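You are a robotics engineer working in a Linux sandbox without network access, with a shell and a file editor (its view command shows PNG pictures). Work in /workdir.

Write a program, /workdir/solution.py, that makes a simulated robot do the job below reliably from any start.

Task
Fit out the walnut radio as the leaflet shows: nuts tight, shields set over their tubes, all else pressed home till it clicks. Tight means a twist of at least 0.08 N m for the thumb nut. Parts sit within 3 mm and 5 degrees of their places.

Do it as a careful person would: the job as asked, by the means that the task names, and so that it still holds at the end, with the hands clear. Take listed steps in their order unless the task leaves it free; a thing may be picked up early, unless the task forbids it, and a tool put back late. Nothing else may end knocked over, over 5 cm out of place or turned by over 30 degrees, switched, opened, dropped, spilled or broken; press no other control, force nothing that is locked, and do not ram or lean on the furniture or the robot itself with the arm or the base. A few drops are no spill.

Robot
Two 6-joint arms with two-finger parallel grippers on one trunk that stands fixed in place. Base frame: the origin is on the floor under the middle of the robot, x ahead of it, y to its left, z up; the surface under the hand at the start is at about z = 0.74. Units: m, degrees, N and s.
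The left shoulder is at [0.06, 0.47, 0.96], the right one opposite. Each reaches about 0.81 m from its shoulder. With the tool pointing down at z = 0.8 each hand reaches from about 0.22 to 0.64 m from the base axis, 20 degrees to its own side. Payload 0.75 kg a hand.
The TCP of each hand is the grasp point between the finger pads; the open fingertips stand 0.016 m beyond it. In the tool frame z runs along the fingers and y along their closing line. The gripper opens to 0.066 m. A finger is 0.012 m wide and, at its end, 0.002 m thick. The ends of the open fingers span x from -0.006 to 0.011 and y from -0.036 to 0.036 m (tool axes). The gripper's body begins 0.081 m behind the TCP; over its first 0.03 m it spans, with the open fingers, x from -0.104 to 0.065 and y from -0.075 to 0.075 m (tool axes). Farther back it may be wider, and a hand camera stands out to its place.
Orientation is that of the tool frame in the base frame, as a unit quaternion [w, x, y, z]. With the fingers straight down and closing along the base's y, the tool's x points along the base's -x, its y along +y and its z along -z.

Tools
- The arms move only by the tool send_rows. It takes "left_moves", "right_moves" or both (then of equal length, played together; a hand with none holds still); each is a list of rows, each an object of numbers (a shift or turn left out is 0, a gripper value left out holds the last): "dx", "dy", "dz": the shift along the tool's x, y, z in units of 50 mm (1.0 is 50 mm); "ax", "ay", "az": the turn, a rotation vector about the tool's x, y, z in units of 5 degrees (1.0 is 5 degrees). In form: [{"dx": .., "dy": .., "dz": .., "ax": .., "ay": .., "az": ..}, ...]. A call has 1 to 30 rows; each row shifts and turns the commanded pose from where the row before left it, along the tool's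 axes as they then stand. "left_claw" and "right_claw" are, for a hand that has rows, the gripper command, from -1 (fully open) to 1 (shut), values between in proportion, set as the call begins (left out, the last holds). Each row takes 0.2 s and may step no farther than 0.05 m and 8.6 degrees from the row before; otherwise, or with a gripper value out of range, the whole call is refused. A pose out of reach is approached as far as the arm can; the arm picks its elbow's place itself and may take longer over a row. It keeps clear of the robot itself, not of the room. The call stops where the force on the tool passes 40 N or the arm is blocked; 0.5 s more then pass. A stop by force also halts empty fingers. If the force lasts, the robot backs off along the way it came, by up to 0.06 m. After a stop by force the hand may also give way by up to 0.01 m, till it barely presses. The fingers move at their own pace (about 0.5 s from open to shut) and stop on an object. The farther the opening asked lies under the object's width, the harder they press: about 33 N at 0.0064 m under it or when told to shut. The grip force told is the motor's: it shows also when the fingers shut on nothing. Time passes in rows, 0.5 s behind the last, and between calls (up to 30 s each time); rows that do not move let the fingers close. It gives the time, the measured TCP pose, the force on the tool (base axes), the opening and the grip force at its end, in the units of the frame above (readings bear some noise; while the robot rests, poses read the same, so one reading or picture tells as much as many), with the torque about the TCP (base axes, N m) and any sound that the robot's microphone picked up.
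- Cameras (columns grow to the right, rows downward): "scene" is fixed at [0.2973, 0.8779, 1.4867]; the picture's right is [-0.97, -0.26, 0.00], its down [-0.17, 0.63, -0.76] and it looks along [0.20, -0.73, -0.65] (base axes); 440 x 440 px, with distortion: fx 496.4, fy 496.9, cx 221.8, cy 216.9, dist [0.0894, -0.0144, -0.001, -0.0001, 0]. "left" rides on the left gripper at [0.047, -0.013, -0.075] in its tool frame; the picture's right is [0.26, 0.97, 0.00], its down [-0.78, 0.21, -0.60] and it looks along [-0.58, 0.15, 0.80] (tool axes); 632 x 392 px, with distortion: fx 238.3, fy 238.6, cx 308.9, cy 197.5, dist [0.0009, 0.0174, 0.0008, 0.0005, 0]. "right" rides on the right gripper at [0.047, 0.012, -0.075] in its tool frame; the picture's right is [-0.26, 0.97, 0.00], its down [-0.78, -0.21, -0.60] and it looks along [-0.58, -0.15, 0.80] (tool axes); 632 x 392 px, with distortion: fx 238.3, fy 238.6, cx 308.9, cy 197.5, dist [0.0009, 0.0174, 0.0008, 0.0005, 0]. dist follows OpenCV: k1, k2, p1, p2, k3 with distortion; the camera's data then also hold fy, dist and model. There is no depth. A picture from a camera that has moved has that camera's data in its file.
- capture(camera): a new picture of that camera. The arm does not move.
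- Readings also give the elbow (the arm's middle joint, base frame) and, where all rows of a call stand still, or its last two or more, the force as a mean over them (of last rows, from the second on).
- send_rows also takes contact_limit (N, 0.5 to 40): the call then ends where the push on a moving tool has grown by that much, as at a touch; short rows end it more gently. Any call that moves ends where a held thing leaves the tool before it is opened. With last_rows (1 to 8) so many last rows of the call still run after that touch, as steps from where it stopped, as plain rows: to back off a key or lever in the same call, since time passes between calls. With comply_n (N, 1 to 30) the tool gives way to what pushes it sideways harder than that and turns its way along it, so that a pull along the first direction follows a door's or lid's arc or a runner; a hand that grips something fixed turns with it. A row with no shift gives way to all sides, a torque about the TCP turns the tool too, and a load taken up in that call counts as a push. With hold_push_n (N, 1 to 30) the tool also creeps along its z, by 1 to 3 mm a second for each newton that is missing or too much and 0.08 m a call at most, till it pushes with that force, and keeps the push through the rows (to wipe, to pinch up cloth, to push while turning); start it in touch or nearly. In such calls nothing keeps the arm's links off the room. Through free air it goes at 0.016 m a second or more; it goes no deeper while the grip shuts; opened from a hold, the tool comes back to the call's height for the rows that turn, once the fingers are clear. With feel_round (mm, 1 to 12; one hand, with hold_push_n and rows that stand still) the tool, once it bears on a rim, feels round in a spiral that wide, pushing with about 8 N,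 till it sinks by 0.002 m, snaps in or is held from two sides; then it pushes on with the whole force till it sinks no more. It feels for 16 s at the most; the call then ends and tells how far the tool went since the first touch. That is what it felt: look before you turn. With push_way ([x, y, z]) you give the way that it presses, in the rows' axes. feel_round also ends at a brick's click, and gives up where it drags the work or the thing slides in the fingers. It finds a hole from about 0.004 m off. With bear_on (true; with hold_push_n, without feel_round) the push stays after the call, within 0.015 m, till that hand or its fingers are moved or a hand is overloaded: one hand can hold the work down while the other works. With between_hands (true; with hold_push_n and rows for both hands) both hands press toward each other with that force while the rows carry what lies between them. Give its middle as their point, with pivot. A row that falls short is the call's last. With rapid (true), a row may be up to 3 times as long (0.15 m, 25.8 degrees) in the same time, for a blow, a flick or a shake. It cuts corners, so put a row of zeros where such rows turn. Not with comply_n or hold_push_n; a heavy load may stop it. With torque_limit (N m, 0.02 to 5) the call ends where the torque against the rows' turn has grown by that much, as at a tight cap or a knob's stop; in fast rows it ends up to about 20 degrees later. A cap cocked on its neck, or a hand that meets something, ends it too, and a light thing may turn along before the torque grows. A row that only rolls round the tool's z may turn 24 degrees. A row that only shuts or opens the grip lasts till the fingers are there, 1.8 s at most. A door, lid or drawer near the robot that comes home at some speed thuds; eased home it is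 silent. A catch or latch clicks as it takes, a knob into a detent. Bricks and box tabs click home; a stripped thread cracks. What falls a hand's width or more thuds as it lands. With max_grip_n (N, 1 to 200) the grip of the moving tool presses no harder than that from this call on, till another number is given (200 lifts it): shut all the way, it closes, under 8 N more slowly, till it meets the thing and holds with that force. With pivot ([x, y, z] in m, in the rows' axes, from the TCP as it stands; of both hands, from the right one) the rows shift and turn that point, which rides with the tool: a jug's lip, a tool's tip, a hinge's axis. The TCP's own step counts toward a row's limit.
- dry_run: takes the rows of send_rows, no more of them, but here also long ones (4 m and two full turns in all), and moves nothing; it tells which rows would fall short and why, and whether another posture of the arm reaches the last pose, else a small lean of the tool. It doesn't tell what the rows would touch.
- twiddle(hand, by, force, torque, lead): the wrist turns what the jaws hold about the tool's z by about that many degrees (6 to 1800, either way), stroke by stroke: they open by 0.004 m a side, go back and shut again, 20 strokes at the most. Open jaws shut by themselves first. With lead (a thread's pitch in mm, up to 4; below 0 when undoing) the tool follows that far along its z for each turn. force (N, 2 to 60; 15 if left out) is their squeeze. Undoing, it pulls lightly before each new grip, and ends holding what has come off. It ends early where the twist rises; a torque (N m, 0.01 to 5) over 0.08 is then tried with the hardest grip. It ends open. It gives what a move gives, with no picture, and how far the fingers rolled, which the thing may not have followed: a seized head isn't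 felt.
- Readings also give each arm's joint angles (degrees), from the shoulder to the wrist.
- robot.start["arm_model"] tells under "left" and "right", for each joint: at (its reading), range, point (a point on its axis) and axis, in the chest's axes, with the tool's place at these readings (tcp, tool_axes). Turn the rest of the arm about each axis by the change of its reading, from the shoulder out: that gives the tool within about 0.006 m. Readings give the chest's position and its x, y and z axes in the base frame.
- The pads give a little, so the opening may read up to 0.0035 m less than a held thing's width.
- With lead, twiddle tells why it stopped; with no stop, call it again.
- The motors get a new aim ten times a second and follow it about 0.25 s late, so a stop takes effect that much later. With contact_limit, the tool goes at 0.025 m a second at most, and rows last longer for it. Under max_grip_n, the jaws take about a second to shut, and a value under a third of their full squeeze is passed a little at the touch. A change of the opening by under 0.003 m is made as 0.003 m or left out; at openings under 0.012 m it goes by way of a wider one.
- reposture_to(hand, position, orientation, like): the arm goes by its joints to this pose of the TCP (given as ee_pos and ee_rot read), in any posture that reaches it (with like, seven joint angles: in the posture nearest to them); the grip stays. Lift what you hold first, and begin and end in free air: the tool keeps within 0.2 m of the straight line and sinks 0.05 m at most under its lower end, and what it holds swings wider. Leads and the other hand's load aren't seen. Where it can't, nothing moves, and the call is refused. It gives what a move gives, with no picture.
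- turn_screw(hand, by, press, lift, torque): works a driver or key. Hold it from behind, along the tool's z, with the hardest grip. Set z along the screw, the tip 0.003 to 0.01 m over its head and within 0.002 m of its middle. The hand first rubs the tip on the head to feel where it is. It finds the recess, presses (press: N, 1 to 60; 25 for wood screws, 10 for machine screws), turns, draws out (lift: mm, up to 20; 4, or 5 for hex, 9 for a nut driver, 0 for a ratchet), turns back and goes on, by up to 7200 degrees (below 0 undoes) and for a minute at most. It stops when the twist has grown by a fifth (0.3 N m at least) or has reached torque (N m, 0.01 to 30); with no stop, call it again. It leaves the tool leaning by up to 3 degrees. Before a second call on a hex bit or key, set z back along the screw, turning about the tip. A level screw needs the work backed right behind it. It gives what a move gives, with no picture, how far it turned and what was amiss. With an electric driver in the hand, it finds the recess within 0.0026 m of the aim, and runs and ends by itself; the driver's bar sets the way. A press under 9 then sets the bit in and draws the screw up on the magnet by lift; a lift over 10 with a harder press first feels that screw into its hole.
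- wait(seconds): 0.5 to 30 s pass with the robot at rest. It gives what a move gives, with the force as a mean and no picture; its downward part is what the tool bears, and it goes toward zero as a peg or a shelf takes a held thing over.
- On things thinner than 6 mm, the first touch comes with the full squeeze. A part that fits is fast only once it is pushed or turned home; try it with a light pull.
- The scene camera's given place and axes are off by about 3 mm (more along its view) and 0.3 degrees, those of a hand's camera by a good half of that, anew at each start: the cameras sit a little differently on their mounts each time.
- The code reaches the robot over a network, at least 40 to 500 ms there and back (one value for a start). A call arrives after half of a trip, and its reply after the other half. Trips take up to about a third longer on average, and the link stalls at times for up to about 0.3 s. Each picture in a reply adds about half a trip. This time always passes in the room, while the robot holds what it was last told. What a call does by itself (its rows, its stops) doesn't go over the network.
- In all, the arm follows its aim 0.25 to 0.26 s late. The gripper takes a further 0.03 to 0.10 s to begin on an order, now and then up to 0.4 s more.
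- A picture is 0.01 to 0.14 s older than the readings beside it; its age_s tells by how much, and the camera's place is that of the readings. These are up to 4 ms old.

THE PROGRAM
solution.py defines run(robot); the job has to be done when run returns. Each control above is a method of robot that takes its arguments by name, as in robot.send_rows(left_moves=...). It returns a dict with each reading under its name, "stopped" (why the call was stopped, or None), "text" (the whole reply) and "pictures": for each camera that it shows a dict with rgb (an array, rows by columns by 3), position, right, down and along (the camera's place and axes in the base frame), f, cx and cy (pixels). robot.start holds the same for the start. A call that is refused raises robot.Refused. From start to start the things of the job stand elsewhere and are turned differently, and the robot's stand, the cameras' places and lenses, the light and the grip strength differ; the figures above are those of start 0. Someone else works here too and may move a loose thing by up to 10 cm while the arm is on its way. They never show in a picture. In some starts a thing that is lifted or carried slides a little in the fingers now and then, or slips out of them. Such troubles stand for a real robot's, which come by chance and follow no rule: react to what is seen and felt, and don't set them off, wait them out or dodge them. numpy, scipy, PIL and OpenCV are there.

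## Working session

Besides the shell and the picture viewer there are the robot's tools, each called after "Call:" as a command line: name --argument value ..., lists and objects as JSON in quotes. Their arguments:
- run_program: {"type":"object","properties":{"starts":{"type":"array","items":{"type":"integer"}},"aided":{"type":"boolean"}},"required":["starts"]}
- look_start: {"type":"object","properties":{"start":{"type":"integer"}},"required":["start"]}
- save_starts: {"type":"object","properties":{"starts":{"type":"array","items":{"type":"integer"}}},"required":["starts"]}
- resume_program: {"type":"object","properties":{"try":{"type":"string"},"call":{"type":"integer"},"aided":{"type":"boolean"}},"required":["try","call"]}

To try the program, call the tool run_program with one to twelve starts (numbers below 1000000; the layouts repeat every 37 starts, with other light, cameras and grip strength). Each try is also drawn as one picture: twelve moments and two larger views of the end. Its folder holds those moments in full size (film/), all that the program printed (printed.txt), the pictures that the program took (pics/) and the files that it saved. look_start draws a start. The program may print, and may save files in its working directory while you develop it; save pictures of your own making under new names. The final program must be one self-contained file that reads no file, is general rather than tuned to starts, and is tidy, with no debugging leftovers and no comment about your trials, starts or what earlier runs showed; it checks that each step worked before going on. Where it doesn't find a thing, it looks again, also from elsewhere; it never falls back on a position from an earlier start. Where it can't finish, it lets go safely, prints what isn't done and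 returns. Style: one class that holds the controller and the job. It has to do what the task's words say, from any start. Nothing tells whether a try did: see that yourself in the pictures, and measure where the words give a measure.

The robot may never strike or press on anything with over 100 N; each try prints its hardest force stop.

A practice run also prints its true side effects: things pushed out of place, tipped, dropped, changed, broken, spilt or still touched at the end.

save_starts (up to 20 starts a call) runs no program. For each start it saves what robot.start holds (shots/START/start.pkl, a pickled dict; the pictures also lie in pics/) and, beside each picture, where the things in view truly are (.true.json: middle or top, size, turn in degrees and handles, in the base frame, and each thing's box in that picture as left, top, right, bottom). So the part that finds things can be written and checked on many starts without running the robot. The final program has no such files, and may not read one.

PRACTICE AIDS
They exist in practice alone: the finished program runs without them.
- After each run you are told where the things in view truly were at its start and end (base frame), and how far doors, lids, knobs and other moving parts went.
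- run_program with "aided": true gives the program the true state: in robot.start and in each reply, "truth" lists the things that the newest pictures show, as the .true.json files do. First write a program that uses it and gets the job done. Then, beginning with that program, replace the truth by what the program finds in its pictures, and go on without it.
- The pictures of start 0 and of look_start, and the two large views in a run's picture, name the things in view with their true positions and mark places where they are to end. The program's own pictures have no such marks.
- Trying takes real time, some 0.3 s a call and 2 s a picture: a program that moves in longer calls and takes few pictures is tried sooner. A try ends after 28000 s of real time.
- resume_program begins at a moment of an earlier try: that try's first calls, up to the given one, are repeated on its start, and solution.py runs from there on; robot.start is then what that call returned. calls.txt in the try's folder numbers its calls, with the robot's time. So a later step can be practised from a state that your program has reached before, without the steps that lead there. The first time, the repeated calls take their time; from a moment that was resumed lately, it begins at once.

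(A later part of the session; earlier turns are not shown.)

```bash
cd /workdir && cat src/f_plan.py src/c_xkinds.py
```

```text
    # ------------------------------------------------------------ planning

    def room(self, points, floor=True):
        """How far each point lies from all that stands on the table and, with floor, from it and the robot's stand."""
        local = carry(inverse(self.radio()), points)
        gaps = gap_beyond(np.c_[np.abs(local[:, :2]) - CABINET, local[:, 2]])
        if self.leaflet is not None:
            local, corner = carry(inverse(self.leaflet), points), LEAFLET[3]
            before = local @ unit(np.cross(corner, (0, 1, 0)))
            gaps = np.minimum(gaps, gap_beyond(np.c_[before, np.abs(local) - corner]))
        if floor:
            gaps = np.min([gaps, points[:, 2] - TABLE, np.maximum(points[:, 0] - STAND_FRONT, points[:, 2] - STAND_TOP)], 0)
        for part in self.parts:
            if part is not self.load:
                local, shape = carry(inverse(part.frame), points), part.kind.shape
                near = np.linalg.norm(local - shape.middle, axis=1) < shape.span + 0.05
                if near.any():
                    gaps[near] = np.minimum(gaps[near], gap_to(shape, local[near]))
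        return gaps

    def strain(self, hand, tool, opening, shifts=()):
        """How awkward a pose is, with the ways along these shifts from it; infinite out of reach."""
        poses = [tool] + [shifted(tool, share * shift) for shift in shifts for share in (0.5, 1)]
        if not all(self.reaches(hand, each) for each in poses):
            return np.inf
        gaps = np.min([self.room(carry(each, hand_points(round(opening, 3)))) for each in poses], 0)
        gaps[:12] += 12 * MM
        if gaps.min() < -2 * MM:
            return np.inf
        every = np.array([self.readings_for(hand, each) for each in poses])
        joints, straightest, spare = every[0] / DEG, every[:, 2].min() / DEG, np.minimum(every - JOINT_LOW, JOINT_HIGH - every).min() / DEG
        return ((max(0, 14 - gaps.min() / MM) / 4) ** 2 + (max(0, 60 - joints[2]) / 14) ** 2 + (max(0, 38 - straightest) / 6) ** 2
                + (max(0, 35 - joints[4]) / 14) ** 2 + (joints[3] / 70) ** 2 + (max(0, 6 - spare) / 2) ** 2)

    def holding(self, hand, point, tilt, swing):
        """The tool's pose with its pads at a point, leaning by tilt and swung off the arm's plane."""
        axes = attitude(self.bearing(hand, point) + swing, tilt)
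        return pose(point - axes @ PAD, axes)

    def best_hold(self, hand, kind, foot, tilt, rise=0.0):
        """The least awkward way to hold a part that stands on this point, this much above its usual grip."""
        holds = []
        for swing in np.arange(-90, 91, 5 if kind.bent else 15) * DEG:
            tool = self.holding(hand, foot + (kind.grip + rise) * UP, tilt, swing)
            strain = self.strain(hand, tool, kind.width + 0.014, (retreat(kind, tool), (kind.above - kind.home + 0.032) * UP))
            holds.append(Record(cost=strain + (swing / (50 * DEG)) ** 2 + (tilt / (35 * DEG)) ** 2 + abs(rise) / MM,
                                hand=hand, tilt=tilt, swing=swing, rise=rise, axes=tool[:3, :3], foot=foot))
        return min(holds, key=lambda hold: hold.cost)

    def plan_carry(self, parts, goal, rises=(0.0,)):
        """Picks the part and the hold that bring one of these parts to a point best."""
        kind, plans = parts[0].kind, [Record(cost=np.inf)]
        for hand, tilt, rise in product(HANDS, TILTS[:None if kind.bent else -2], rises):
            put = self.best_hold(hand, kind, goal, tilt, rise)
            for part in parts if put.cost < min(plan.cost for plan in plans) else ():
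                hold = self.best_hold(hand, kind, part.frame[:3, 3], tilt, rise)
                plans.append(Record(cost=put.cost + hold.cost, part=part, hold=hold, goal=goal))
        return min(plans, key=lambda plan: plan.cost)

    def free_spots(self, radius):
        """Points on the table with room for a part of this radius, those that both hands reach best first."""
        spots = grid((0.05, 0.025), (0.36, 0.04), 0) + (0.375, 0.01, TABLE)
        spots = spots[self.room(spots + 0.1 * UP, floor=False) > 0.03]
        spots = spots[self.room(spots + 0.01 * UP, floor=False) > radius + 0.012]
        spots = [spot for spot in spots if all(np.linalg.norm(spot - board) > 0.075 for board in self.boards)]
        return sorted(spots, key=lambda spot: max(np.linalg.norm(spot - shoulder) for shoulder in self.shoulder.values()))

    def plan_relay(self, parts, goal):
        """The best first leg of a way to a point by a stop on the table; its cost is that of both legs."""
        kind, plans = parts[0].kind, [Record(cost=np.inf)]
        for spot in self.free_spots(kind.shape.radius)[:4]:
            plan = self.plan_carry(parts, spot, (0.0, min(kind.shape.height - kind.grip - 4 * MM, 7 * MM)))
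            plan.cost += self.plan_carry([Record(kind=kind, frame=pose(spot))], goal).cost
            plans.append(plan)
        return min(plans, key=lambda plan: plan.cost)

    def best_stand(self, hand, kind, held, spots):
        """The best way to stand a part on one of these points, as it sits in the fingers."""
        x, _, z = held[:3, 2]
        rise = carry(inverse(held), PAD)[2] - kind.grip
        return min((self.best_hold(hand, kind, spot, np.arctan2(-x, -z), rise) for spot in spots), key=lambda hold: hold.cost)

    def side_hold(self, hand, kind, frame, side, tilt, rise=0.0):
        """A hold across a fallen part, with the hand heading toward its top (side 0) or its foot (side 180)."""
        point = carry(frame, (kind.grip + rise) * UP)
        swing = pointing(frame) + side * DEG - self.bearing(hand, point)
        tool = self.holding(hand, point, tilt * DEG, swing)
        return Record(cost=self.strain(hand, tool, kind.width + 0.014, [retreat(kind, tool)]), hand=hand, tilt=tilt * DEG,
                      swing=swing, rise=rise, held=inverse(tool) @ frame)

    def layings(self, kind):
        """For each way that a part may point: the frames on the table from which it is righted best, and at what cost."""
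        spots, best = self.free_spots(kind.shape.height / 2)[::2], []
        for yaw in np.arange(0, 360, 30) * DEG:
            frames = [lying(kind, spot, yaw) for spot in spots]
            costs = [min(self.side_hold(hand, kind, frame, *lean).cost for hand in HANDS for lean in ((0, -35), (180, 50)))
                     for frame in frames]
            best += [(costs[k] + 20, frames[k]) for k in np.argsort(costs)[:2]]
        return best

    def best_lay(self, hand, kind, held, layings):
        """The best of these ways to lay a part down, as it sits in the fingers."""
        holds = [Record(cost=np.inf)]
        for cost, frame in layings:
            tool = frame @ inverse(held)
            holds.append(Record(cost=cost + self.strain(hand, tool, kind.width + 0.014, [retreat(kind, tool)]), tool=tool))
        return min(holds, key=lambda hold: hold.cost)

    def plan_righting(self, part):
        """The hold in which a fallen part can be stood up or, failing that, be laid down handier."""
        kind, best = part.kind, Record(cost=np.inf)
        spots, layings = self.free_spots(kind.shape.radius)[:6], self.layings(kind)
        rises = [rise for rise in (0, -0.6 * kind.grip)
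                 if gap_to(kind.shape, np.array([kind.width / 2, 0, kind.grip + rise])) < 1.5 * MM]
        for hand, side, tilt, rise in product(HANDS, (0, 180), range(-45, 56, 5), rises):
            hold = self.side_hold(hand, kind, part.frame, side, tilt, rise)
            if hold.cost < best.cost:
                hold.cost += min(self.best_stand(hand, kind, hold.held, spots).cost, self.best_lay(hand, kind, hold.held, layings).cost)
                best = min(best, hold, key=lambda each: each.cost)
        return best

    def plan_screwing(self, point):
        """The hand, the tilt and the swing to either side that turn a nut best."""
        plans = []
        for hand, tilt in product(HANDS, np.arange(10, 56, 5) * DEG):
            strain = 0
            for swing in np.arange(0, 71, 5) * DEG:
                strain = max(strain, *(self.strain(hand, self.holding(hand, point, tilt, side * swing), 0.03) for side in (1, -1)))
                plans.append((strain + (tilt / (25 * DEG)) ** 2 + 10 / (swing + 1e-3), hand, tilt, swing))
        return min(plans)[1:]

    def plan_stroke(self, horn, angle):
        """The tilt and the swings of the stroke that turns the horn farthest by this angle."""
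        point, strokes = carry(horn.frame, horn.kind.grip * UP), [(0, 0, 0, 0)]
        swings = np.sign(angle) * np.arange(-85, 86, 5) * DEG
        for tilt in np.arange(30, 71, 5) * DEG:
            tools = [self.holding(self.hand, point, tilt, swing) for swing in swings]
            entering = [self.strain(self.hand, tool, horn.kind.width + 0.016, [retreat(horn.kind, tool)]) for tool in tools]
            for first in np.flatnonzero(np.array(entering) < 9):
                steps = min(int(np.ceil(abs(angle) / (5 * DEG))), len(swings) - 1 - first)
                free = [self.reaches(self.hand, tool, 40 * DEG) for tool in tools[first + 1:first + 1 + steps]] + [False]
                turned = min(abs(angle), free.index(False) * 5 * DEG)
                worth = turned / DEG + 20 * (turned == abs(angle)) - 2 * entering[first] - tilt / (8 * DEG)
                strokes.append((worth, tilt, swings[first], swings[first] + np.sign(angle) * turned))
        return max(strokes)[1:]

    def swept_points(self):
        """Points on the hand and on what it holds, in the tool frame."""
        points = hand_points(round(self.opening(), 3))[::3]
        return np.vstack([points, carry(self.load.held, self.load.kind.shape.rims[::5, :3])]) if self.load else points

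    def raised(self, tool, floor):
        """The pose lifted till nothing hangs below floor, and drawn in as far as the arm needs for that."""
        lift = max(0, floor - carry(tool, self.swept_points())[:, 2].min()) * UP
        inward = -about_z(self.bearing(self.hand, tool[:3, 3]))[:, 0]
        options = [shifted(tool, lift + back * inward) for back in np.arange(0, 0.2, 0.005)]
        return next((option for option in options if self.reaches(self.hand, option, 30 * DEG)), tool)

    def crossing(self, start, end):
        """The joint readings from one pose to another, and how far (degrees) the load is tipped on the way.
        The horn, which is top-heavy, stays as upright as a bent wrist allows; else each joint turns evenly."""
        first, last = self.readings_for(self.hand, start), self.readings_for(self.hand, end)
        count = int(np.abs((last - first) / (np.array([3.5, 3.5, 4, 7, 7, 7]) * DEG)).max()) + 2
        if not (self.load and self.load.kind.bent):
            return list(np.linspace(first, last, count)), 0
        way, tipped = [], 0
        for twist in np.linspace(0, twist_between(start, end), count):
            leaning = [self.readings_for(self.hand, nudged(nudged(start, twist), (0, 0, 0, 0, lean * DEG, 0))) for lean in range(40)]
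            lean = np.argmax([joints[4] > 17 * DEG and abs(joints[3]) < JOINT_HIGH[3] for joints in leaning])
            way.append(leaning[lean])
            tipped = max(tipped, lean)
        return way, tipped

    def travel(self, goal, **options):
        """Moves to a pose over whatever stands between, no higher than needed."""
        if not self.reaches(self.hand, goal):
            raise RuntimeError("it is out of reach")
        here, points, ways = self.tool(), self.swept_points(), []
        for floor in np.arange(0.86, 1.07, 0.025):
            up, over = self.raised(here, floor), self.raised(goal, floor)
            across, tipped = self.crossing(up, over)
            gap = min(self.room(carry(self.tool_at(self.hand, joints), points)).min() for joints in across)
            ways.append((min(gap, 0.03) - tipped * MM, self.line(here, up) + across[1:] + self.line(over, goal, 0.02)))
            if ways[-1][0] > 0.024:
                break
        self.drive(max(ways, key=lambda way: way[0])[1], **options)

    def facing(self, position, tilt, swing=0, roll=0):
        """A pose of the working hand; angles in degrees, with y, swing and roll as for the left hand."""
        side = 1 if self.hand == "left" else -1
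        position = np.multiply(position, (1, side, 1))
        axes = attitude(self.bearing(self.hand, position) + side * swing * DEG, tilt * DEG)
        return pose(position, axes @ about_z(side * roll * DEG))

    def park(self):
        self.travel(self.facing((0.33, 0.45, 1.05), 10))

    def use(self, hand):
        if hand != self.hand:
            self.park()
            self.hand = hand


def kind(stations, tint, grip, width, entry, rest, home=0.5, above=0, stand=0):
    """A sort of part, with its tint as tints_of gives it. In mm: where it is gripped and how wide it
    is there; how high above the panel its foot meets its place, comes to rest and sits when home;
    how high it must start from to pass over something; how high above the table it is laid out."""
    shape = make_shape(stations)
    return Record(shape=shape, bent=shape.middle[0] > 5 * MM, tall=shape.height > 0.05, tint=np.array(tint),
                  grip=grip * MM, width=width * MM, entry=entry * MM, rest=rest * MM, home=home * MM,
                  above=max(above, entry) * MM, stand=stand * MM)


def coil(tint):
    return kind([(15.7, 0, 1), (15.7, 17.9, 0), (16.7, 17.9, 1), (16.7, 54.5, 1), (15.7, 54.5, 0), (15.7, 57.3, 0),
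                 (17.5, 57.3, 1), (17.5, 60.9, 0), (16.5, 62, 0), (12.2, 62, 1)], tint, grip=44, width=33.4, entry=10.8, rest=2)


HORN_BEND = [(12.55 + 6.05 * t, 87.9 + 39.7 * np.sin(t * np.pi / 2), 0, 39.7 * (1 - np.cos(t * np.pi / 2)), 90 * t)
             for t in np.linspace(0, 1, 9)]
HORN_BELL = [(18.6 + 38.9 * (0.24 * t + 0.76 * t ** 3.5), 127.6, t == 1, 39.7 + 60 * t, 90)
             for t in np.linspace(0, 1, 8)[1:]]
KINDS = {
    "nut": kind([(9.5, 0, 1), (9.5, 14, 1), (2.6, 14, 1)], (-0.9, 0.22, -0.67),
                grip=8.5, width=18.8, entry=20, rest=13, home=8.4),
    "tube": kind([(14.5, 0, 1), (14.5, 29.3, 1), (14, 29.3, 0), (15.3, 38, 0), (17.05, 48, 0), (18.5, 58, 0), (19, 65, 0),
                  (18.8, 70.9, 1), (18, 75, 0), (16.6, 80, 0), (13.5, 84, 0), (8.1, 87.5, 0), (3.1, 90, 0)], (-0.8, 0.03, 0.08),
                 grip=62, width=36, entry=15.3, rest=2, stand=6),
    "shield": kind([(23.8, 0, 1), (23.8, 95.8, 1), (20.9, 100, 1), (6.8, 100, 1)], (-0.2, 0, 0.04),
                   grip=78, width=47.6, entry=15.3, rest=0, above=90),
    "red coil": coil((-0.75, 1, 0.07)),
    "green coil": coil((-0.8, -0.78, -0.42)),
    "yellow coil": coil((-0.4, 0.16, -1.05)),
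    "dial": kind([(27, 0, 1), (27, 2.1, 0), (15, 9.6, 0), (15, 21.6, 1), (13.5, 23.1, 0), (6, 24, 0)], (-1.2, 0, 0.15),
                 grip=18, width=29, entry=12, rest=2.5, home=1),
    "knob": kind([(13.1, 0, 1), (13.1, 21.9, 1), (11.5, 23, 0), (6, 24, 0)], (-0.75, 0.42, -0.26),
                 grip=13, width=26, entry=12, rest=2.5, home=1),
    "driver": kind([(23.9, 0, 1), (23.9, 25, 0), (22.5, 26.7, 1), (14.1, 26.7, 0), (14.1, 45.8, 0), (13.8, 46.1, 1),
                    (10.9, 46.1, 1)], (-0.25, 0, 0.09), grip=37, width=27.6, entry=9.1, rest=2),
    "horn": kind([(9, 0, 1), (9, 17.8, 0), (12.2, 17.8, 1), (12.2, 24, 1), (9, 24, 1)] + HORN_BEND + HORN_BELL,
                 (-1.1, 0, 0.12), grip=36, width=19.6, entry=46, rest=30.5, home=28.3, stand=6),
}
# The leaflet's steps. Neighbours are fitted in the order that leaves the hand most room.
STEPS = ([("nut", at) for at in STUDS] + [("tube", at) for at in TUBE_SOCKETS[::-1]]
         + [("shield", at) for at in TUBE_SOCKETS[1::-1]]
         + [(colour + " coil", COIL_CUPS[colour]) for colour in ("yellow", "green", "red")]
         + [("dial", at) for at in DIAL_SHAFTS] + [("knob", at) for at in KNOB_SHAFTS]
         + [("driver", DRIVER_CUP), ("horn", DRIVER_CUP)])


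def lying(kind, spot, yaw):
    """The frame of a part on its side, with its middle over a point and its top toward yaw."""
    axes = about_z(yaw) @ about_y(88 * DEG)
    return pose(spot + kind.width / 2 * UP - axes @ kind.shape.middle, axes)


def fallen(frame):
    return frame[2, 2] < 0.7


def pointing(frame):
    """The yaw toward which a fallen part's top points."""
    return np.arctan2(frame[1, 2], frame[0, 2])


def stirred(kind, frame):
    """Frames near that of a fallen part: turned a little about its grip, or with its foot propped up."""
    grip = pose(kind.grip * UP)
    return [frame @ nudged(grip, twist) @ inverse(grip) for twist in grid(0, 0, 0, (10 * DEG, 5 * DEG), (20 * DEG, 10 * DEG), 0)]


def retreat(kind, tool):
    """The shift that takes the open fingers off a part: over its top, or back from under a bend."""
    return -0.05 * tool[:3, 2] if kind.bent else (kind.shape.height - kind.grip + 0.025) * UP


@lru_cache(None)
def hand_points(opening):
    """Points all over the hand in the tool frame; the first 12 lie on the fingertips."""
    tip = np.linspace(FINGER[0][:2], FINGER[0][[2, 1]] + (0, 0, -0.012), 3).reshape(-1, 3)
    linkage = np.array([(x, y, z) for x in (-28, 28) for y in (10, 42) for z in (-81, -105)]) * MM
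    wedge = np.vstack([FINGER[0], FINGER[0][5] * (-1, 1, 1)])
    pieces = [np.linspace(piece[:, None], piece[None], 6).reshape(-1, 3) for piece in (wedge, FINGER[1], linkage)]
    finger = np.unique(np.round(np.vstack(pieces) / (4 * MM)), axis=0) * 4 * MM
    finger = finger[finger[:, 2] < 0]
    points = [(piece + (0, opening / 2, 0)) * (1, side, 1) for piece in (tip, finger) for side in (1, -1)]
    for low, high in HAND_BOXES:
        box = np.stack(np.meshgrid(*[np.linspace(a, b, (b - a) // 16 + 2) for a, b in zip(low, high)]), -1).reshape(-1, 3)
        points.append(box[((box == low) | (box == high)).any(1)] * MM)
    return np.vstack(points)
```

```bash
cd /workdir && cat src/c_vis.py src/c_wshape.py; cat exp/dbg.py exp/f1.py exp/f3.py
```

```text
# ---------------------------------------------------------------- pictures and edges

def picture(shot):
    """A camera's picture with its edge field, its lens and the camera's pose as it was read."""
    image = cv2.GaussianBlur(shot["rgb"].astype(np.float32), (0, 0), 0.6)
    axes = Rotation.from_matrix(np.array([shot["right"], shot["down"], shot["along"]]).T).as_matrix()
    return Record(image=image, field=edge_field(image), read=pose(shot["position"], axes),
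                  focal=np.array([shot["f"], shot.get("fy", shot["f"])]), centre=np.array([shot["cx"], shot["cy"]]),
                  dist=np.array(shot.get("dist", [0] * 5)), fingers=np.zeros(image.shape[:2], np.uint8))


def pixels(view, points):
    """Where points given in the camera's frame lie in its picture."""
    depth = np.maximum(points[..., 2], 4 * MM)
    x, y = np.clip(points[..., 0] / depth, -9, 9), np.clip(points[..., 1] / depth, -9, 9)
    k1, k2, p1, p2 = view.dist[:4]
    r2 = np.minimum(x * x + y * y, 2.6)
    gain = 1 + k1 * r2 + k2 * r2 * r2 + 2 * p1 * y + 2 * p2 * x
    return np.stack([x * gain + p2 * r2, y * gain + p1 * r2], -1) * view.focal + view.centre


def sample(image, spots, how=cv2.INTER_CUBIC):
    flat = spots.reshape(-1, 2).astype(np.float32)
    grid = np.resize(flat, (len(flat) // 1000 + 1, 1000, 2))
    values = cv2.remap(image, grid, None, how, borderMode=cv2.BORDER_REPLICATE)
    return values.reshape(-1, *image.shape[2:])[:len(flat)].reshape(spots.shape[:-1] + image.shape[2:])


def in_sight(view, points, cover):
    """Which points (camera frame) lie inside the picture and outside the covered pixels."""
    spots = pixels(view, points)
    inside = (points[..., 2] > 0.02) & (spots > 3).all(-1) & (spots < np.array(cover.shape[::-1]) - 4).all(-1)
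    return inside & (sample(cover, spots, cv2.INTER_NEAREST) == 0)


def paint_hull(view, cover, points, margin):
    """Covers the outline of a convex body given in the camera's frame."""
    if points[:, 2].max() > 0.01:
        hull = cv2.convexHull(np.round(pixels(view, points)).astype(np.int32))
        cv2.fillConvexPoly(cover, hull, 1)
        cv2.polylines(cover, [hull], True, 1, 2 * margin)


def edge_set(points, tangents, outward, weights=GREY, mode=CONTRAST):
    """One row for each edge point: place, direction, outward side, colour weights, mode."""
    count = len(points)
    return np.hstack([np.broadcast_to(column, (count, 3)) for column in (points, tangents, outward, weights)]
                     + [np.full((count, 1), mode)])


def ring(centre, radius, count, weights=GREY, mode=CONTRAST):
    """The edge points of a level circle given in mm."""
    angles = np.arange(count) * 2 * np.pi / count
    outward = np.c_[np.cos(angles), np.sin(angles), np.zeros(count)]
    return edge_set((np.array(centre) + radius * outward) * MM, np.cross(UP, outward), outward, weights, mode)


def find_edges(view, frame, edges, reach):
    """Looks across each edge for its place in the picture; frame takes the model to the camera."""
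    here = carry(frame, edges[:, :3])
    spots = pixels(view, here)
    along = unit(pixels(view, here + 1e-4 * edges[:, 3:6] @ frame[:3, :3].T) - spots)
    across = along[:, ::-1] * [-1, 1]
    side = ((pixels(view, here + 1e-4 * edges[:, 6:9] @ frame[:3, :3].T) - spots) * across).sum(1)
    across *= np.where(side < 0, -1, 1)[:, None]
    offsets = np.arange(-reach - 2.5, reach + 2.6, 0.5)
    line = spots[:, None] + offsets[:, None] * across[:, None]
    colour = sum(sample(view.image, line + k * along[:, None]) for k in (-1, 0, 1)) / 3
    level = (colour * edges[:, None, 9:12]).sum(2)
    strength = np.choose(edges[:, 12:].astype(int), [
        level[:, 3:-5] - level[:, 5:-3],
        level[:, 4:-4] - (level[:, :-8] + level[:, 8:]) / 2,
        np.sqrt(((colour[:, 3:-5] - colour[:, 5:-3]) ** 2).mean(2))])
    offsets = offsets[5:-5]
    before, middle, after = strength[:, :-2], strength[:, 1:-1], strength[:, 2:]
    peaks = np.where((middle >= before) & (middle > after) & (middle > 3), middle, 0)
    best = np.arange(len(edges)), (np.sqrt(peaks) * np.exp(-0.5 * (offsets / reach) ** 2)).argmax(1)
    bend = np.minimum(before[best] - 2 * middle[best] + after[best], -1e-6)
    offset = offsets[best[1]] + 0.25 * np.clip((before[best] - after[best]) / bend, -2, 2)
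    return spots + offset[:, None] * across, across, np.minimum(peaks[best] / 15, 1)


def fit_edges(view, prior, spread, outline, cover, reaches, start=None):
    """Fits a model's pose in the camera's frame to the picture's edges, under a Gaussian prior.

    outline gives the edges that can be seen from an eye in the model's frame. The result's
    share is the part of those edges that was found where the fitted pose puts them; its merit
    also weighs how clear and how near they are.
    """
    frame = prior if start is None else start
    stiffness = np.linalg.inv(spread)
    for reach in reaches:
        edges = outline(inverse(frame)[:3, 3])
        edges = edges[in_sight(view, carry(frame, edges[:, :3]), cover)]
        if len(edges) < 15:
            return Record(frame=prior, spread=spread, share=0.0, merit=0.0, count=0, expected=len(edges))
        found, across, trust = find_edges(view, frame, edges, reach)
        for _ in range(3):
            here = carry(frame, edges[:, :3])
            miss = ((pixels(view, here) - found) * across).sum(1)
            slope = across * view.focal / here[:, 2:]
            slope = np.c_[slope, -(slope * here[:, :2]).sum(1) / here[:, 2]] @ frame[:3, :3]
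            jacobian = np.c_[slope, np.cross(edges[:, :3], slope)]
            weight = trust / (1 + (4 * miss / reach) ** 2) / max(0.7, reach / 4) ** 2
            information = jacobian.T @ (jacobian * weight[:, None]) + stiffness
            pull = jacobian.T @ (weight * miss) + stiffness @ twist_between(prior, frame)
            frame = nudged(frame, -np.linalg.solve(information, pull))
    hits = (np.abs(miss) < 0.8) & (trust > 0)
    return Record(frame=frame, spread=np.linalg.inv(information), share=hits.mean(), count=hits.sum(), expected=len(hits),
                  merit=np.mean(np.sqrt(trust) * np.exp(-2 * miss ** 2)))


def edge_field(image):
    """For each pixel, the direction of the edge there as a vector of twice its angle, 0 to 1 long."""
    level = np.log(image + 15)
    gx, gy = (cv2.Sobel(level, cv2.CV_32F, dx, 1 - dx, scale=1 / 8) for dx in (1, 0))
    xx, xy, yy = ((a * b).sum(2) for a, b in ((gx, gx), (gx, gy), (gy, gy)))
    return cv2.GaussianBlur(np.dstack([xx - yy, 2 * xy]) / (xx + yy + 0.04 ** 2)[..., None], (0, 0), 0.8)


def masked_field(view, cover):
    """A picture's edge field and, third, whether a pixel is in sight."""
    seen = np.pad(1 - cover[2:-2, 2:-2], 2).astype(np.float32)[..., None]
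    return np.dstack([view.field * seen, seen])


def match_edges(view, field, frame, edges, shifts):
    """For each shift (camera axes) of a model: how well its edges lie along the picture's, summed,
    and how many of them are in sight."""
    here = carry(frame, edges[:, :3])
    x, y = unit(pixels(view, here + 1e-4 * edges[:, 3:6] @ frame[:3, :3].T) - pixels(view, here)).T
    found = sample(field, pixels(view, (here + shifts[:, None]).astype(np.float32)), cv2.INTER_LINEAR)
    return found[..., 0] @ (y * y - x * x) - found[..., 1] @ (2 * x * y), found[..., 2].sum(1)


def tints_of(image, reference):
    """Each pixel's brightness, redness and blueness against a reference colour, as logarithms."""
    red, green, blue = np.moveaxis(np.log((image + 5) / (reference + 5)), 2, 0)
    return np.dstack([(red + green + blue) / 3, red - green, blue - green])


def finger_model(opening):
    edges = []
    for side in ((1, 1, 1), (1, -1, 1)):
        for start, end, outward, count in FINGER_EDGES:
            points = np.linspace(start, end, count) * MM + (0, opening / 2, 0)
            edges.append(edge_set(points * side, unit(points[-1] - points[0]) * side, np.multiply(outward, side), -GREY, STEP))
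    return np.vstack(edges)


def panel_model():
    """The edges on the radio's panel, and its cups as (x, y, inner radius, outer radius, height)."""
    edges = [ring((*at, 0), 29.7, 60, GREY, RIDGE) for at in DIAL_SHAFTS]
    edges += [ring((*at, 0), 16.66, 40, GREY, RIDGE) for at in KNOB_SHAFTS]
    edges += [ring((*at, 7.1), 7.05, 24, GREY, STEP) for at in STUDS]
    edges += [ring((*at, 0), 28.25, 60, GREY, STEP) for at in TUBE_SOCKETS[:2]]
    for at in TUBE_SOCKETS[2:]:
        edges += [ring((*at, 15.3), 19.3, 40, GREY, STEP), ring((*at, 15.3), 14.7, 40, -GREY, STEP)]
    for name, at in COIL_CUPS.items():
        edges += [ring((*at, 0), 27.3, 60, TINTS[name], STEP), ring((*at, 0), 20.6, 40, -TINTS[name], STEP),
                  ring((*at, 0), 16.8, 40, TINTS[name], STEP), ring((*at, 10.8), 16.7, 40, TINTS[name], STEP)]
    edges += [ring((*DRIVER_CUP, 9.1), 27.9, 60, 2 * GREY, STEP), ring((*DRIVER_CUP, 9.1), 24.4, 60, -2 * GREY, STEP)]
    for x, weights in ((PANEL_FRONT, WOOD), (PANEL_BACK, -GREY)):
        edges.append(edge_set(np.linspace((x, -150, 0), (x, 150, 0), 50) * MM, (0, 1, 0), (x, 0, 0), weights, STEP))
    for y in (-PANEL_SIDE, PANEL_SIDE):
        edges.append(edge_set(np.linspace((-100, y, 0), (100, y, 0), 40) * MM, (1, 0, 0), (0, y, 0), WOOD, STEP))
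    edges = np.vstack(edges)
    edges[:, 6:9] = unit(edges[:, 6:9])
    cups = [(*at, 15.4, 20.3, 15.1) for at in TUBE_SOCKETS] + [(*at, 17.1, 20.3, 10.6) for at in COIL_CUPS.values()]
    return edges, np.array(cups + [(*DRIVER_CUP, 24.4, 27.9, 8.8)]) * MM


def behind_cups(points, eye, cups):
    """Which points the cups' walls hide from the eye."""
    way = (eye - points)[:, None]
    start = points[:, None, :2] - cups[:, :2]
    first = np.clip((MM - points[:, None, 2]) / way[..., 2], 0, 1)
    last = np.clip((cups[:, 4] - points[:, None, 2]) / way[..., 2], 0, 1)
    nearest = np.clip(-(start * way[..., :2]).sum(2) / (way[..., :2] ** 2).sum(2), first, last)
    radii = [np.linalg.norm(start + t[..., None] * way[..., :2], axis=2) for t in (nearest, first, last)]
    return ((last > first + 1e-6) & (radii[0] < cups[:, 3]) & (np.maximum(radii[1], radii[2]) > cups[:, 2])).any(1)


def panel_pattern(yaw, pitch):
    """The panel's colours as seen from straight above, one pixel to each pitch (mm); rows run along x."""
    x, y = np.mgrid[-150:151:pitch, -200:201:pitch]
    x, y = x * np.cos(yaw) + y * np.sin(yaw), y * np.cos(yaw) - x * np.sin(yaw)
    pattern = np.full(x.shape + (3,), 25, np.float32)
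    pattern[(np.abs(x) > PANEL_BACK) | (np.abs(y) > PANEL_SIDE)] = 80, 60, 45
    marks = [(at, 28.7, 30.7, 110) for at in DIAL_SHAFTS] + [(at, 15.7, 17.7, 110) for at in KNOB_SHAFTS]
    marks += [(at, 0, 28, 130) for at in TUBE_SOCKETS[:2]] + [(at, 0, 7, 130) for at in STUDS]
    for name, colour in (("red", (150, 20, 20)), ("green", (25, 90, 35)), ("yellow", (170, 120, 15))):
        marks += [(COIL_CUPS[name], 0, 16, colour), (COIL_CUPS[name], 21, 27, colour)]
    for (cx, cy), inner, outer, colour in marks:
        radius = np.hypot(x - cx, y - cy)
        pattern[(radius >= inner) & (radius < outer)] = colour
    return pattern


def blotches(image, seen):
    """The colours of a top view less their surroundings', with tint counting more than brightness."""
    level = np.log(np.maximum(image, 0) + 20)
    level = (level - 0.75 * level.mean(2, keepdims=True)) * seen[..., None]
    near, far = (cv2.GaussianBlur(level, (0, 0), size) / (cv2.GaussianBlur(seen, (0, 0), size)[..., None] + 1e-3)
                 for size in (1.5, 8))
    return ((near - far) * seen[..., None]).astype(np.float32)


# ---------------------------------------------------------------- the parts' shapes

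def make_shape(stations):
    """A body swept by circles. Each station (mm) is radius, height, 1 if its rim shows as an
    edge and, for a bent body, its offset along x and its axis's lean toward x in degrees."""
    table = np.array([tuple(station) + (0,) * (5 - len(station)) for station in stations], float)
    radius, lean = table[:, 0] * MM, table[:, 4] * DEG
    centre = np.c_[table[:, 3], np.zeros(len(table)), table[:, 1]] * MM
    axis = np.c_[np.sin(lean), np.zeros(len(table)), np.cos(lean)]
    run, flare = np.linalg.norm(np.diff(centre, axis=0), axis=1), np.diff(radius)
    normal = unit(np.c_[run, -flare])
    walls, rims = [], []
    for k in np.flatnonzero(run > 0):
        count = int(np.hypot(run[k], flare[k]) / (2 * MM)) + 1
        for t in (np.arange(count) + 0.5) / count:
            walls.append(np.r_[centre[k] + t * (centre[k + 1] - centre[k]), unit(centre[k + 1] - centre[k]),
                               radius[k] + t * flare[k], normal[k]])
    for k, faces in enumerate(zip(np.r_[[(0, -1)], normal], np.r_[normal, [(0, 1)]])):
        circle = ring((0, 0, 0), table[k, 0], int(2.5 * table[k, 0]) + 14)
        points, tangent, outward = (circle[:, c:c + 3] @ about_y(lean[k]).T for c in (0, 3, 6))
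        sides = [radial * outward + axial * axis[k] for radial, axial in faces]
        rims.append(np.c_[edge_set(centre[k] + points, tangent, outward), sides[0], sides[1],
                          np.full(len(points), table[k, 2])])
    solid = run > 0
    cones = Record(start=centre[:-1][solid], axis=unit(np.diff(centre, axis=0))[solid], length=run[solid],
                   radius=radius[:-1][solid], flare=(flare / np.maximum(run, 1e-9))[solid])
    rims = np.vstack(rims)
    middle = (rims[:, :3].min(0) + rims[:, :3].max(0)) / 2
    walls = np.array(walls)
    inside = np.vstack([walls[:, :3] + 0.55 * walls[:, 6:7] * about_z(angle)[0] for angle in np.arange(4) * np.pi / 2])
    return Record(walls=walls, inside=inside[::len(inside) // 17], rims=rims, cones=cones, height=rims[:, 2].max(), radius=radius.max(),
                  middle=middle, span=np.linalg.norm(rims[:, :3] - middle, axis=1).max())


def gap_beyond(faces):
    """About how far points lie outside a block, given how far they lie beyond each of its faces."""
    return np.linalg.norm(np.maximum(faces, 0), axis=1) + np.minimum(faces.max(1), 0)


def gap_to(shape, points):
    """About how far points lie outside a body; below zero inside it."""
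    cones = shape.cones
    height = points @ cones.axis.T - (cones.start * cones.axis).sum(1)
    squared = (points ** 2).sum(-1, keepdims=True) - 2 * points @ cones.start.T + (cones.start ** 2).sum(1)
    out, within = np.sqrt(np.maximum(squared - height ** 2, 0)) - cones.radius, np.clip(height, 0, cones.length)
    nearest = np.clip((height + cones.flare * out) / (1 + cones.flare ** 2), 0, cones.length)
    wall = np.hypot(out - cones.flare * nearest, height - nearest)
    return np.where(out > cones.flare * within, wall, np.where(within == height, -wall, np.abs(height - within))).min(-1)


def outline_of(shape, eye):
    """The edges of a body that an eye sees: its contour and its marked rims."""
    centre, axis, (radius, radial, axial) = shape.walls[:, :3], shape.walls[:, 3:6], shape.walls[:, 6:].T
    height = ((eye - centre) * axis).sum(1)
    toward = eye - centre - height[:, None] * axis
    cosine = (radius - axial / radial * height) / np.linalg.norm(toward, axis=1)
    edges = []
    for side in (1, -1):
        sine = side * np.sqrt(np.maximum(1 - cosine ** 2, 0))
        out = cosine[:, None] * unit(toward) + sine[:, None] * np.cross(axis, unit(toward))
        edges.append(edge_set(centre + radius[:, None] * out, radial[:, None] * axis - axial[:, None] * out,
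                              radial[:, None] * out + axial[:, None] * axis)[np.abs(cosine) < 1])
    rims = shape.rims
    below, above = (((eye - rims[:, :3]) * rims[:, c:c + 3]).sum(1) > 0 for c in (13, 16))
    edges = np.vstack(edges + [rims[(below != above) | (below & (rims[:, 19] > 0)), :13]])
    steps = np.geomspace(1.5 * MM, 2.5 * shape.radius, 10)[:, None]
    rays = edges[:, None, :3] + steps * unit(eye - edges[:, :3])[:, None]
    return edges[gap_to(shape, rays).min(1) > -0.3 * MM]


def tint_scores(views, shape, frame, shifts):
    """For each shift of a body: how much of it has the colour that is looked for, in all these views."""
    points = (carry(frame, shape.inside) + shifts[:, None]).astype(np.float32)
    like, seen = sum(sample(view.likeness, pixels(view, carry(view.to_camera, points)), cv2.INTER_LINEAR)
                     for view in views).mean(1).T
    return like / (seen + 0.3)


def edge_scores(views, shape, frame, shifts):
    """For a square of shifts of a body: how well its edges show in all these views, each one step off at most."""
    total, weight, side = 0, 0.5, round(len(shifts) ** 0.5)
    for view in views:
        edges = outline_of(shape, inverse(view.to_camera @ frame)[:3, 3])
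        edges = edges[::max(1, len(edges) // 60)]
        fitting, seen = match_edges(view, view.beside, view.to_camera @ frame, edges, shifts @ view.to_camera[:3, :3].T)
        total += cv2.dilate(fitting.reshape(side, side), np.ones((3, 3))).ravel() / len(edges)
        weight += seen / len(edges)
    return total / weight

np.set_printoptions(precision=1, suppress=True, linewidth=200)
class Dbg(RadioFitter):
    def __init__(s, robot):
        s.n = 0; s.latest = []; s.at = (0, 0); s.brief = []; s.logf = None
        super().__init__(robot)
    def p(s, *a):
        with open('log.txt', 'a') as f: print('%4d' % s.robot.calls, *a, file=f)
    def b(s, *a): s.brief.append(' '.join(map(str, a))); s.p('##', *a)
    def look(s):
        r = s.robot.capture(camera=s.hand); shot = r['pictures'][s.hand]; t = r.get('truth') or []
        if isinstance(t, dict): t = t.get('things', sum([v if isinstance(v, list) else v.get('things', []) for v in t.values()], []))
        s.latest = t
        view = s.view_of(s.hand, shot, s.opening()); s.n += 1; view.n = s.n
        ps = [(p.name, p.frame, getattr(p, 'held', None) if p is s.load else None) for p in s.parts]
        shot = dict(shot); shot['jpg'] = cv2.imencode('.jpg', shot.pop('rgb'), [cv2.IMWRITE_JPEG_QUALITY, 97, cv2.IMWRITE_JPEG_SAMPLING_FACTOR, cv2.IMWRITE_JPEG_SAMPLING_FACTOR_444])[1]
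        pickle.dump(dict(hand=s.hand, shot=shot, opening=s.opening(), belief=s.belief, doubt=s.doubt, truth=s.latest, ps=ps), open('v%03d.pkl' % s.n, 'wb'))
        return view
    def ft(s): h = s.hand; return 'F%s T%.2f w%.1f g%.0f' % (np.round(s.state[h + '_ft_force']).astype(int), s.state[h + '_wrist_torque'][2], s.opening() * 1e3, s.state[h + '_finger_force'])
    def note(s, r):
        super().note(r)
        extra = [l for l in r['text'].split('\n') if not l.startswith(('t:', 'left_', 'right_', 'chest', 'stops so far')) and 'joints allow' not in l]
        if extra:
            s.p('>>', ' | '.join(extra)[:130])
            if (r.get('stopped') and 'torque' not in r['stopped']) or r.get('heard', 'snap') != 'snap': s.b('>>', s.robot.calls, str(r.get('stopped') or r.get('heard'))[:60])
    def sight(s, view, part, guesses, shifts, *a):
        r = super().sight(view, part, guesses, shifts, *a); frame = guesses[len(guesses) // 2]
        t = 'w%.2f sc%.2f sh%.2f d%s lean%s%s' % (r.worth, r.score, r.share, (r.frame - frame)[:3, 3] * 1e3, np.degrees(r.frame[:2, 2]), ' yaw %.1f' % np.degrees(yaw_of(r.frame) - yaw_of(s.radio())) if part.kind.bent else '')
        if part is s.load and len(shifts) == 1: s.firm = t
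        elif hasattr(part, 'name'): s.p(' v%d' % view.n, part.name, 'HELD %s |' % s.firm if part is s.load else '', t)
        return r
    def learn_panel(s, view, *a):
        T = inverse(s.radio()) @ s.tool_at(view.hand, view.joints); r = super().learn_panel(view, *a)
        s.p(' panel v%d' % view.n, r.good, '%.2f n%d' % (r.share, r.count), 'tool shift', (inverse(s.radio()) @ s.tool_at(view.hand, view.joints) - T)[:3, 3] * 1e3); return r
    def settle(s, tool, point, *a, **k):
        n = s.robot.calls; s.misses = []; s.goal = tool, point
        try: super().settle(tool, point, *a, **k)
        finally: s.p(' settled in', s.robot.calls - n, *s.misses); s.goal = None
    goal = None
    def drive(s, way, **k):
        super().drive(way, **k)
        if s.goal: s.misses.append((carry(s.tool(), s.goal[1]) - carry(*s.goal)) * 1e3); s.p('   dq', ((s.joints[s.hand] - way[-1]) / DEG * 100).round().astype(int), ((s.sag[s.hand] - SAG) / DEG * 100).round().astype(int))
    def anchor(s):
        T = s.tool(); super().anchor(); s.p(' anchor', (s.tool() - T)[:3, 3] * 1e3, ((s.sag[s.hand] - SAG) / DEG * 100).round().astype(int))
    def off(s):
        P = inverse(s.radio()) @ s.tool() @ s.load.held
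        return np.r_[P[:3, 3] * 1e3 - (*s.at, 0), np.degrees(P[:2, 2])]
    def follow(s, way, push=0., *a, **k):
        r = super().follow(way, push, *a, **k)
        push = np.ravel(push)[-1]
        if push and s.load: s.p(' pushed', push, s.off(), s.ft())
        elif push: s.p(' pads', (carry(inverse(s.radio()) @ s.tool(), PAD) * 1e3 - (*s.at, 0)), s.ft())
        return r
    def lower(s, axes, at, offset):
        r = super().lower(axes, at, offset); s.p('LOWER', s.load.name, offset, r)
        if not r: s.b('miss', s.load.name)
        return r
    def sink(s, tool):
        r = super().sink(tool)
        if not r: s.b('stuck', s.load.name, '%.1f' % (s.load_height() * 1e3))
        return r
    def measure_load(s, view, *a, **k):
        H = s.load.held; r = super().measure_load(view, *a, **k); D = twist_between(pose(PAD), s.load.held @ inverse(H) @ pose(PAD))
        if np.linalg.norm(D[:3]) > 2.5 * MM or abs(D[4]) > 3 * DEG: s.b('slid', 'v%d' % view.n, s.load.name, '%.0f,%.0f,%.0f' % (D[0] * 1e3, D[2] * 1e3, D[4] / DEG))
        return r
    def take(s, part, hold):
        s.p('TAKE', part.name, hold.hand, part.frame[:3, 3] * 1e3, 'cost %.1f tilt %.0f swing %.0f rise %.0f' % (hold.cost, hold.tilt / DEG, hold.swing / DEG, hold.rise * 1e3)); super().take(part, hold)
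    def draw_radio(s, at):
        super().draw_radio(at); m = twist_between(s.first_radio, s.radio()); s.b('drawn', m[:2] * 1e3, '%.1f' % (m[5] / DEG))
    def set_down(s, spots):
        s.b('set down', s.load.name); super().set_down(spots)
    def plan_screwing(s, *a):
        r = super().plan_screwing(*a); s.p('SCREW', r[0], r[1] / DEG, r[2] / DEG); return r
    def plan_stroke(s, horn, angle):
        r = super().plan_stroke(horn, angle); s.p('STROKE', angle / DEG, np.array(r) / DEG); return r
    def search_fallen(s, views, kind):
        r = super().search_fallen(views, kind)
        s.p(' fallen', ' '.join('%d(%.3f,%.3f,%.0f)' % (e, *carry(F, kind.shape.middle)[:2], pointing(F) / DEG) for e, F in sorted(r, key=lambda m: -m[0])[:6])); return r
    def plan_righting(s, part):
        r = super().plan_righting(part); s.b('RIGHT', part.name, '%.1f' % r.cost); return r
    def search(s, views, kind, rests):
        r = super().search(views, kind, rests); got = []
        for sc, F in sorted(r, key=lambda c: -c[0]):
            if len(got) < 6 and sc > .12 and all(np.linalg.norm(F[:2, 3] - g[1:]) > .03 for g in got): got.append(np.r_[sc, F[:2, 3]])
        s.p(' search', [k for k in KINDS if KINDS[k] is kind][0], ' '.join('%.2f(%.3f,%.3f)' % tuple(g) for g in got)); return r
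    def survey(s, *a, **k):
        n = s.n; t = time.process_time(); super().survey(*a, **k); s.b('survey', 'v%d-%d' % (n + 1, s.n), len(s.parts), '%.0fs' % (time.process_time() - t))
    def find_leaflet(s):
        super().find_leaflet(); s.p('LEAFLET', None if s.leaflet is None else (s.leaflet[:2, 3] * 1e3, yaw_of(s.leaflet) / DEG))
    def inspect(s, part, *a):
        r = super().inspect(part, *a); s.p('INSPECT', part.name, '%.1f' % (r * 1e3)); return r
    def report(s, t): s.b('TROUBLE', s.robot.calls, str(t)[:60])
    def result(s, name, at):
        s.look(); R = [x for x in s.latest if 'walnut' in x['name']]
        if not R: return
        F = inverse(pose((*R[0]['centre'][:2], PANEL), about_z((R[0]['yaw'] + 90) * DEG)))
        for x in s.latest:
            q = carry(F, (*x['centre'][:2], x['foot_top_z'][0])) * 1e3 - (*at, 0)
            if x['name'].endswith(name) and (np.hypot(*q[:2]) < 15 or name == 'horn'): s.p('TRUE', name, q, x['yaw'] - R[0]['yaw'])
    def job(s, upto=99, cks=True):
        try:
            if not s.parts: s.prepare(); checkpoint(s, '00')
            for name, at in STEPS[s.done:upto]:
                s.at = at; s.p('STEP', s.done, name, at, 't=%.0f' % s.state['t']); s.fit(name, at); s.done += 1; s.result(name, at); checkpoint(s, '%02d' % s.done)
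            s.park()
        except RuntimeError as e: s.b('GAVE UP', str(e)[:50]); s.finish()
        finally:
            print('done', s.done, ';'.join(s.brief)[-1200:]); pickle.dump(dict(belief=s.belief), open('log.pkl', 'wb'))
def run(robot):
    begin(Dbg, robot).job()
def run(robot):
    s = begin(Dbg, robot)
    if not s.parts:
        s.prepare(); rng = np.random.default_rng(int(abs(s.belief[30]) * 1e6))
        for name in ['tube', 'shield', rng.choice(['red', 'green', 'yellow']) + ' coil']:
            try:
                at = next(a for n, a in STEPS if n == name)
                plan = s.plan_carry([p for p in s.parts if p.name == name], s.place(at, 0.12))
                if plan.cost > 100: s.b('skip', name); continue
                s.take(plan.part, plan.hold); s.shift(rng.uniform(0.02, 0.05) * UP)
                T = s.tool(); way = np.r_[rng.normal(0, .015, 2), 0.03]; s.load = None
                s.follow(s.line(T, nudged(shifted(T, way), (0, 0, 0, rng.normal(0, .15), rng.normal(0, .25), 0)), 0.02), pause=0)
                s.grip(plan.part.kind.width + 0.014); s.shift(0.03 * UP)
            except Exception as e: s.b('ERR', name, str(e)[:40]); s.anchor(); s.load = None; s.grip(FULL_OPENING)
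        checkpoint(s, '01')
    if not any(fallen(p.frame) for p in s.parts): s.survey(1, toppled=True); checkpoint(s, '02')
    s.b('missing', s.missing())
    for again in range(2):
      for p in s.parts:
        if fallen(p.frame):
            try: s.right(p); s.b('after', p.name, 'fallen' if fallen(p.frame) else 'up'); s.look(); s.p('NOW', [(x['centre'], x.get('tilt')) for x in s.latest if x['name'].endswith(p.name)], p.frame[:3, 3] * 1e3)
            except Exception as e:
                s.b('ERR', p.name, repr(e)[:60]); s.anchor()
                try: s.free_hand()
                except Exception as e: s.b('ERR2', repr(e)[:60]); s.load = None; s.grip(FULL_OPENING)
    s.park()
    print(';'.join(s.brief)[-900:])
```

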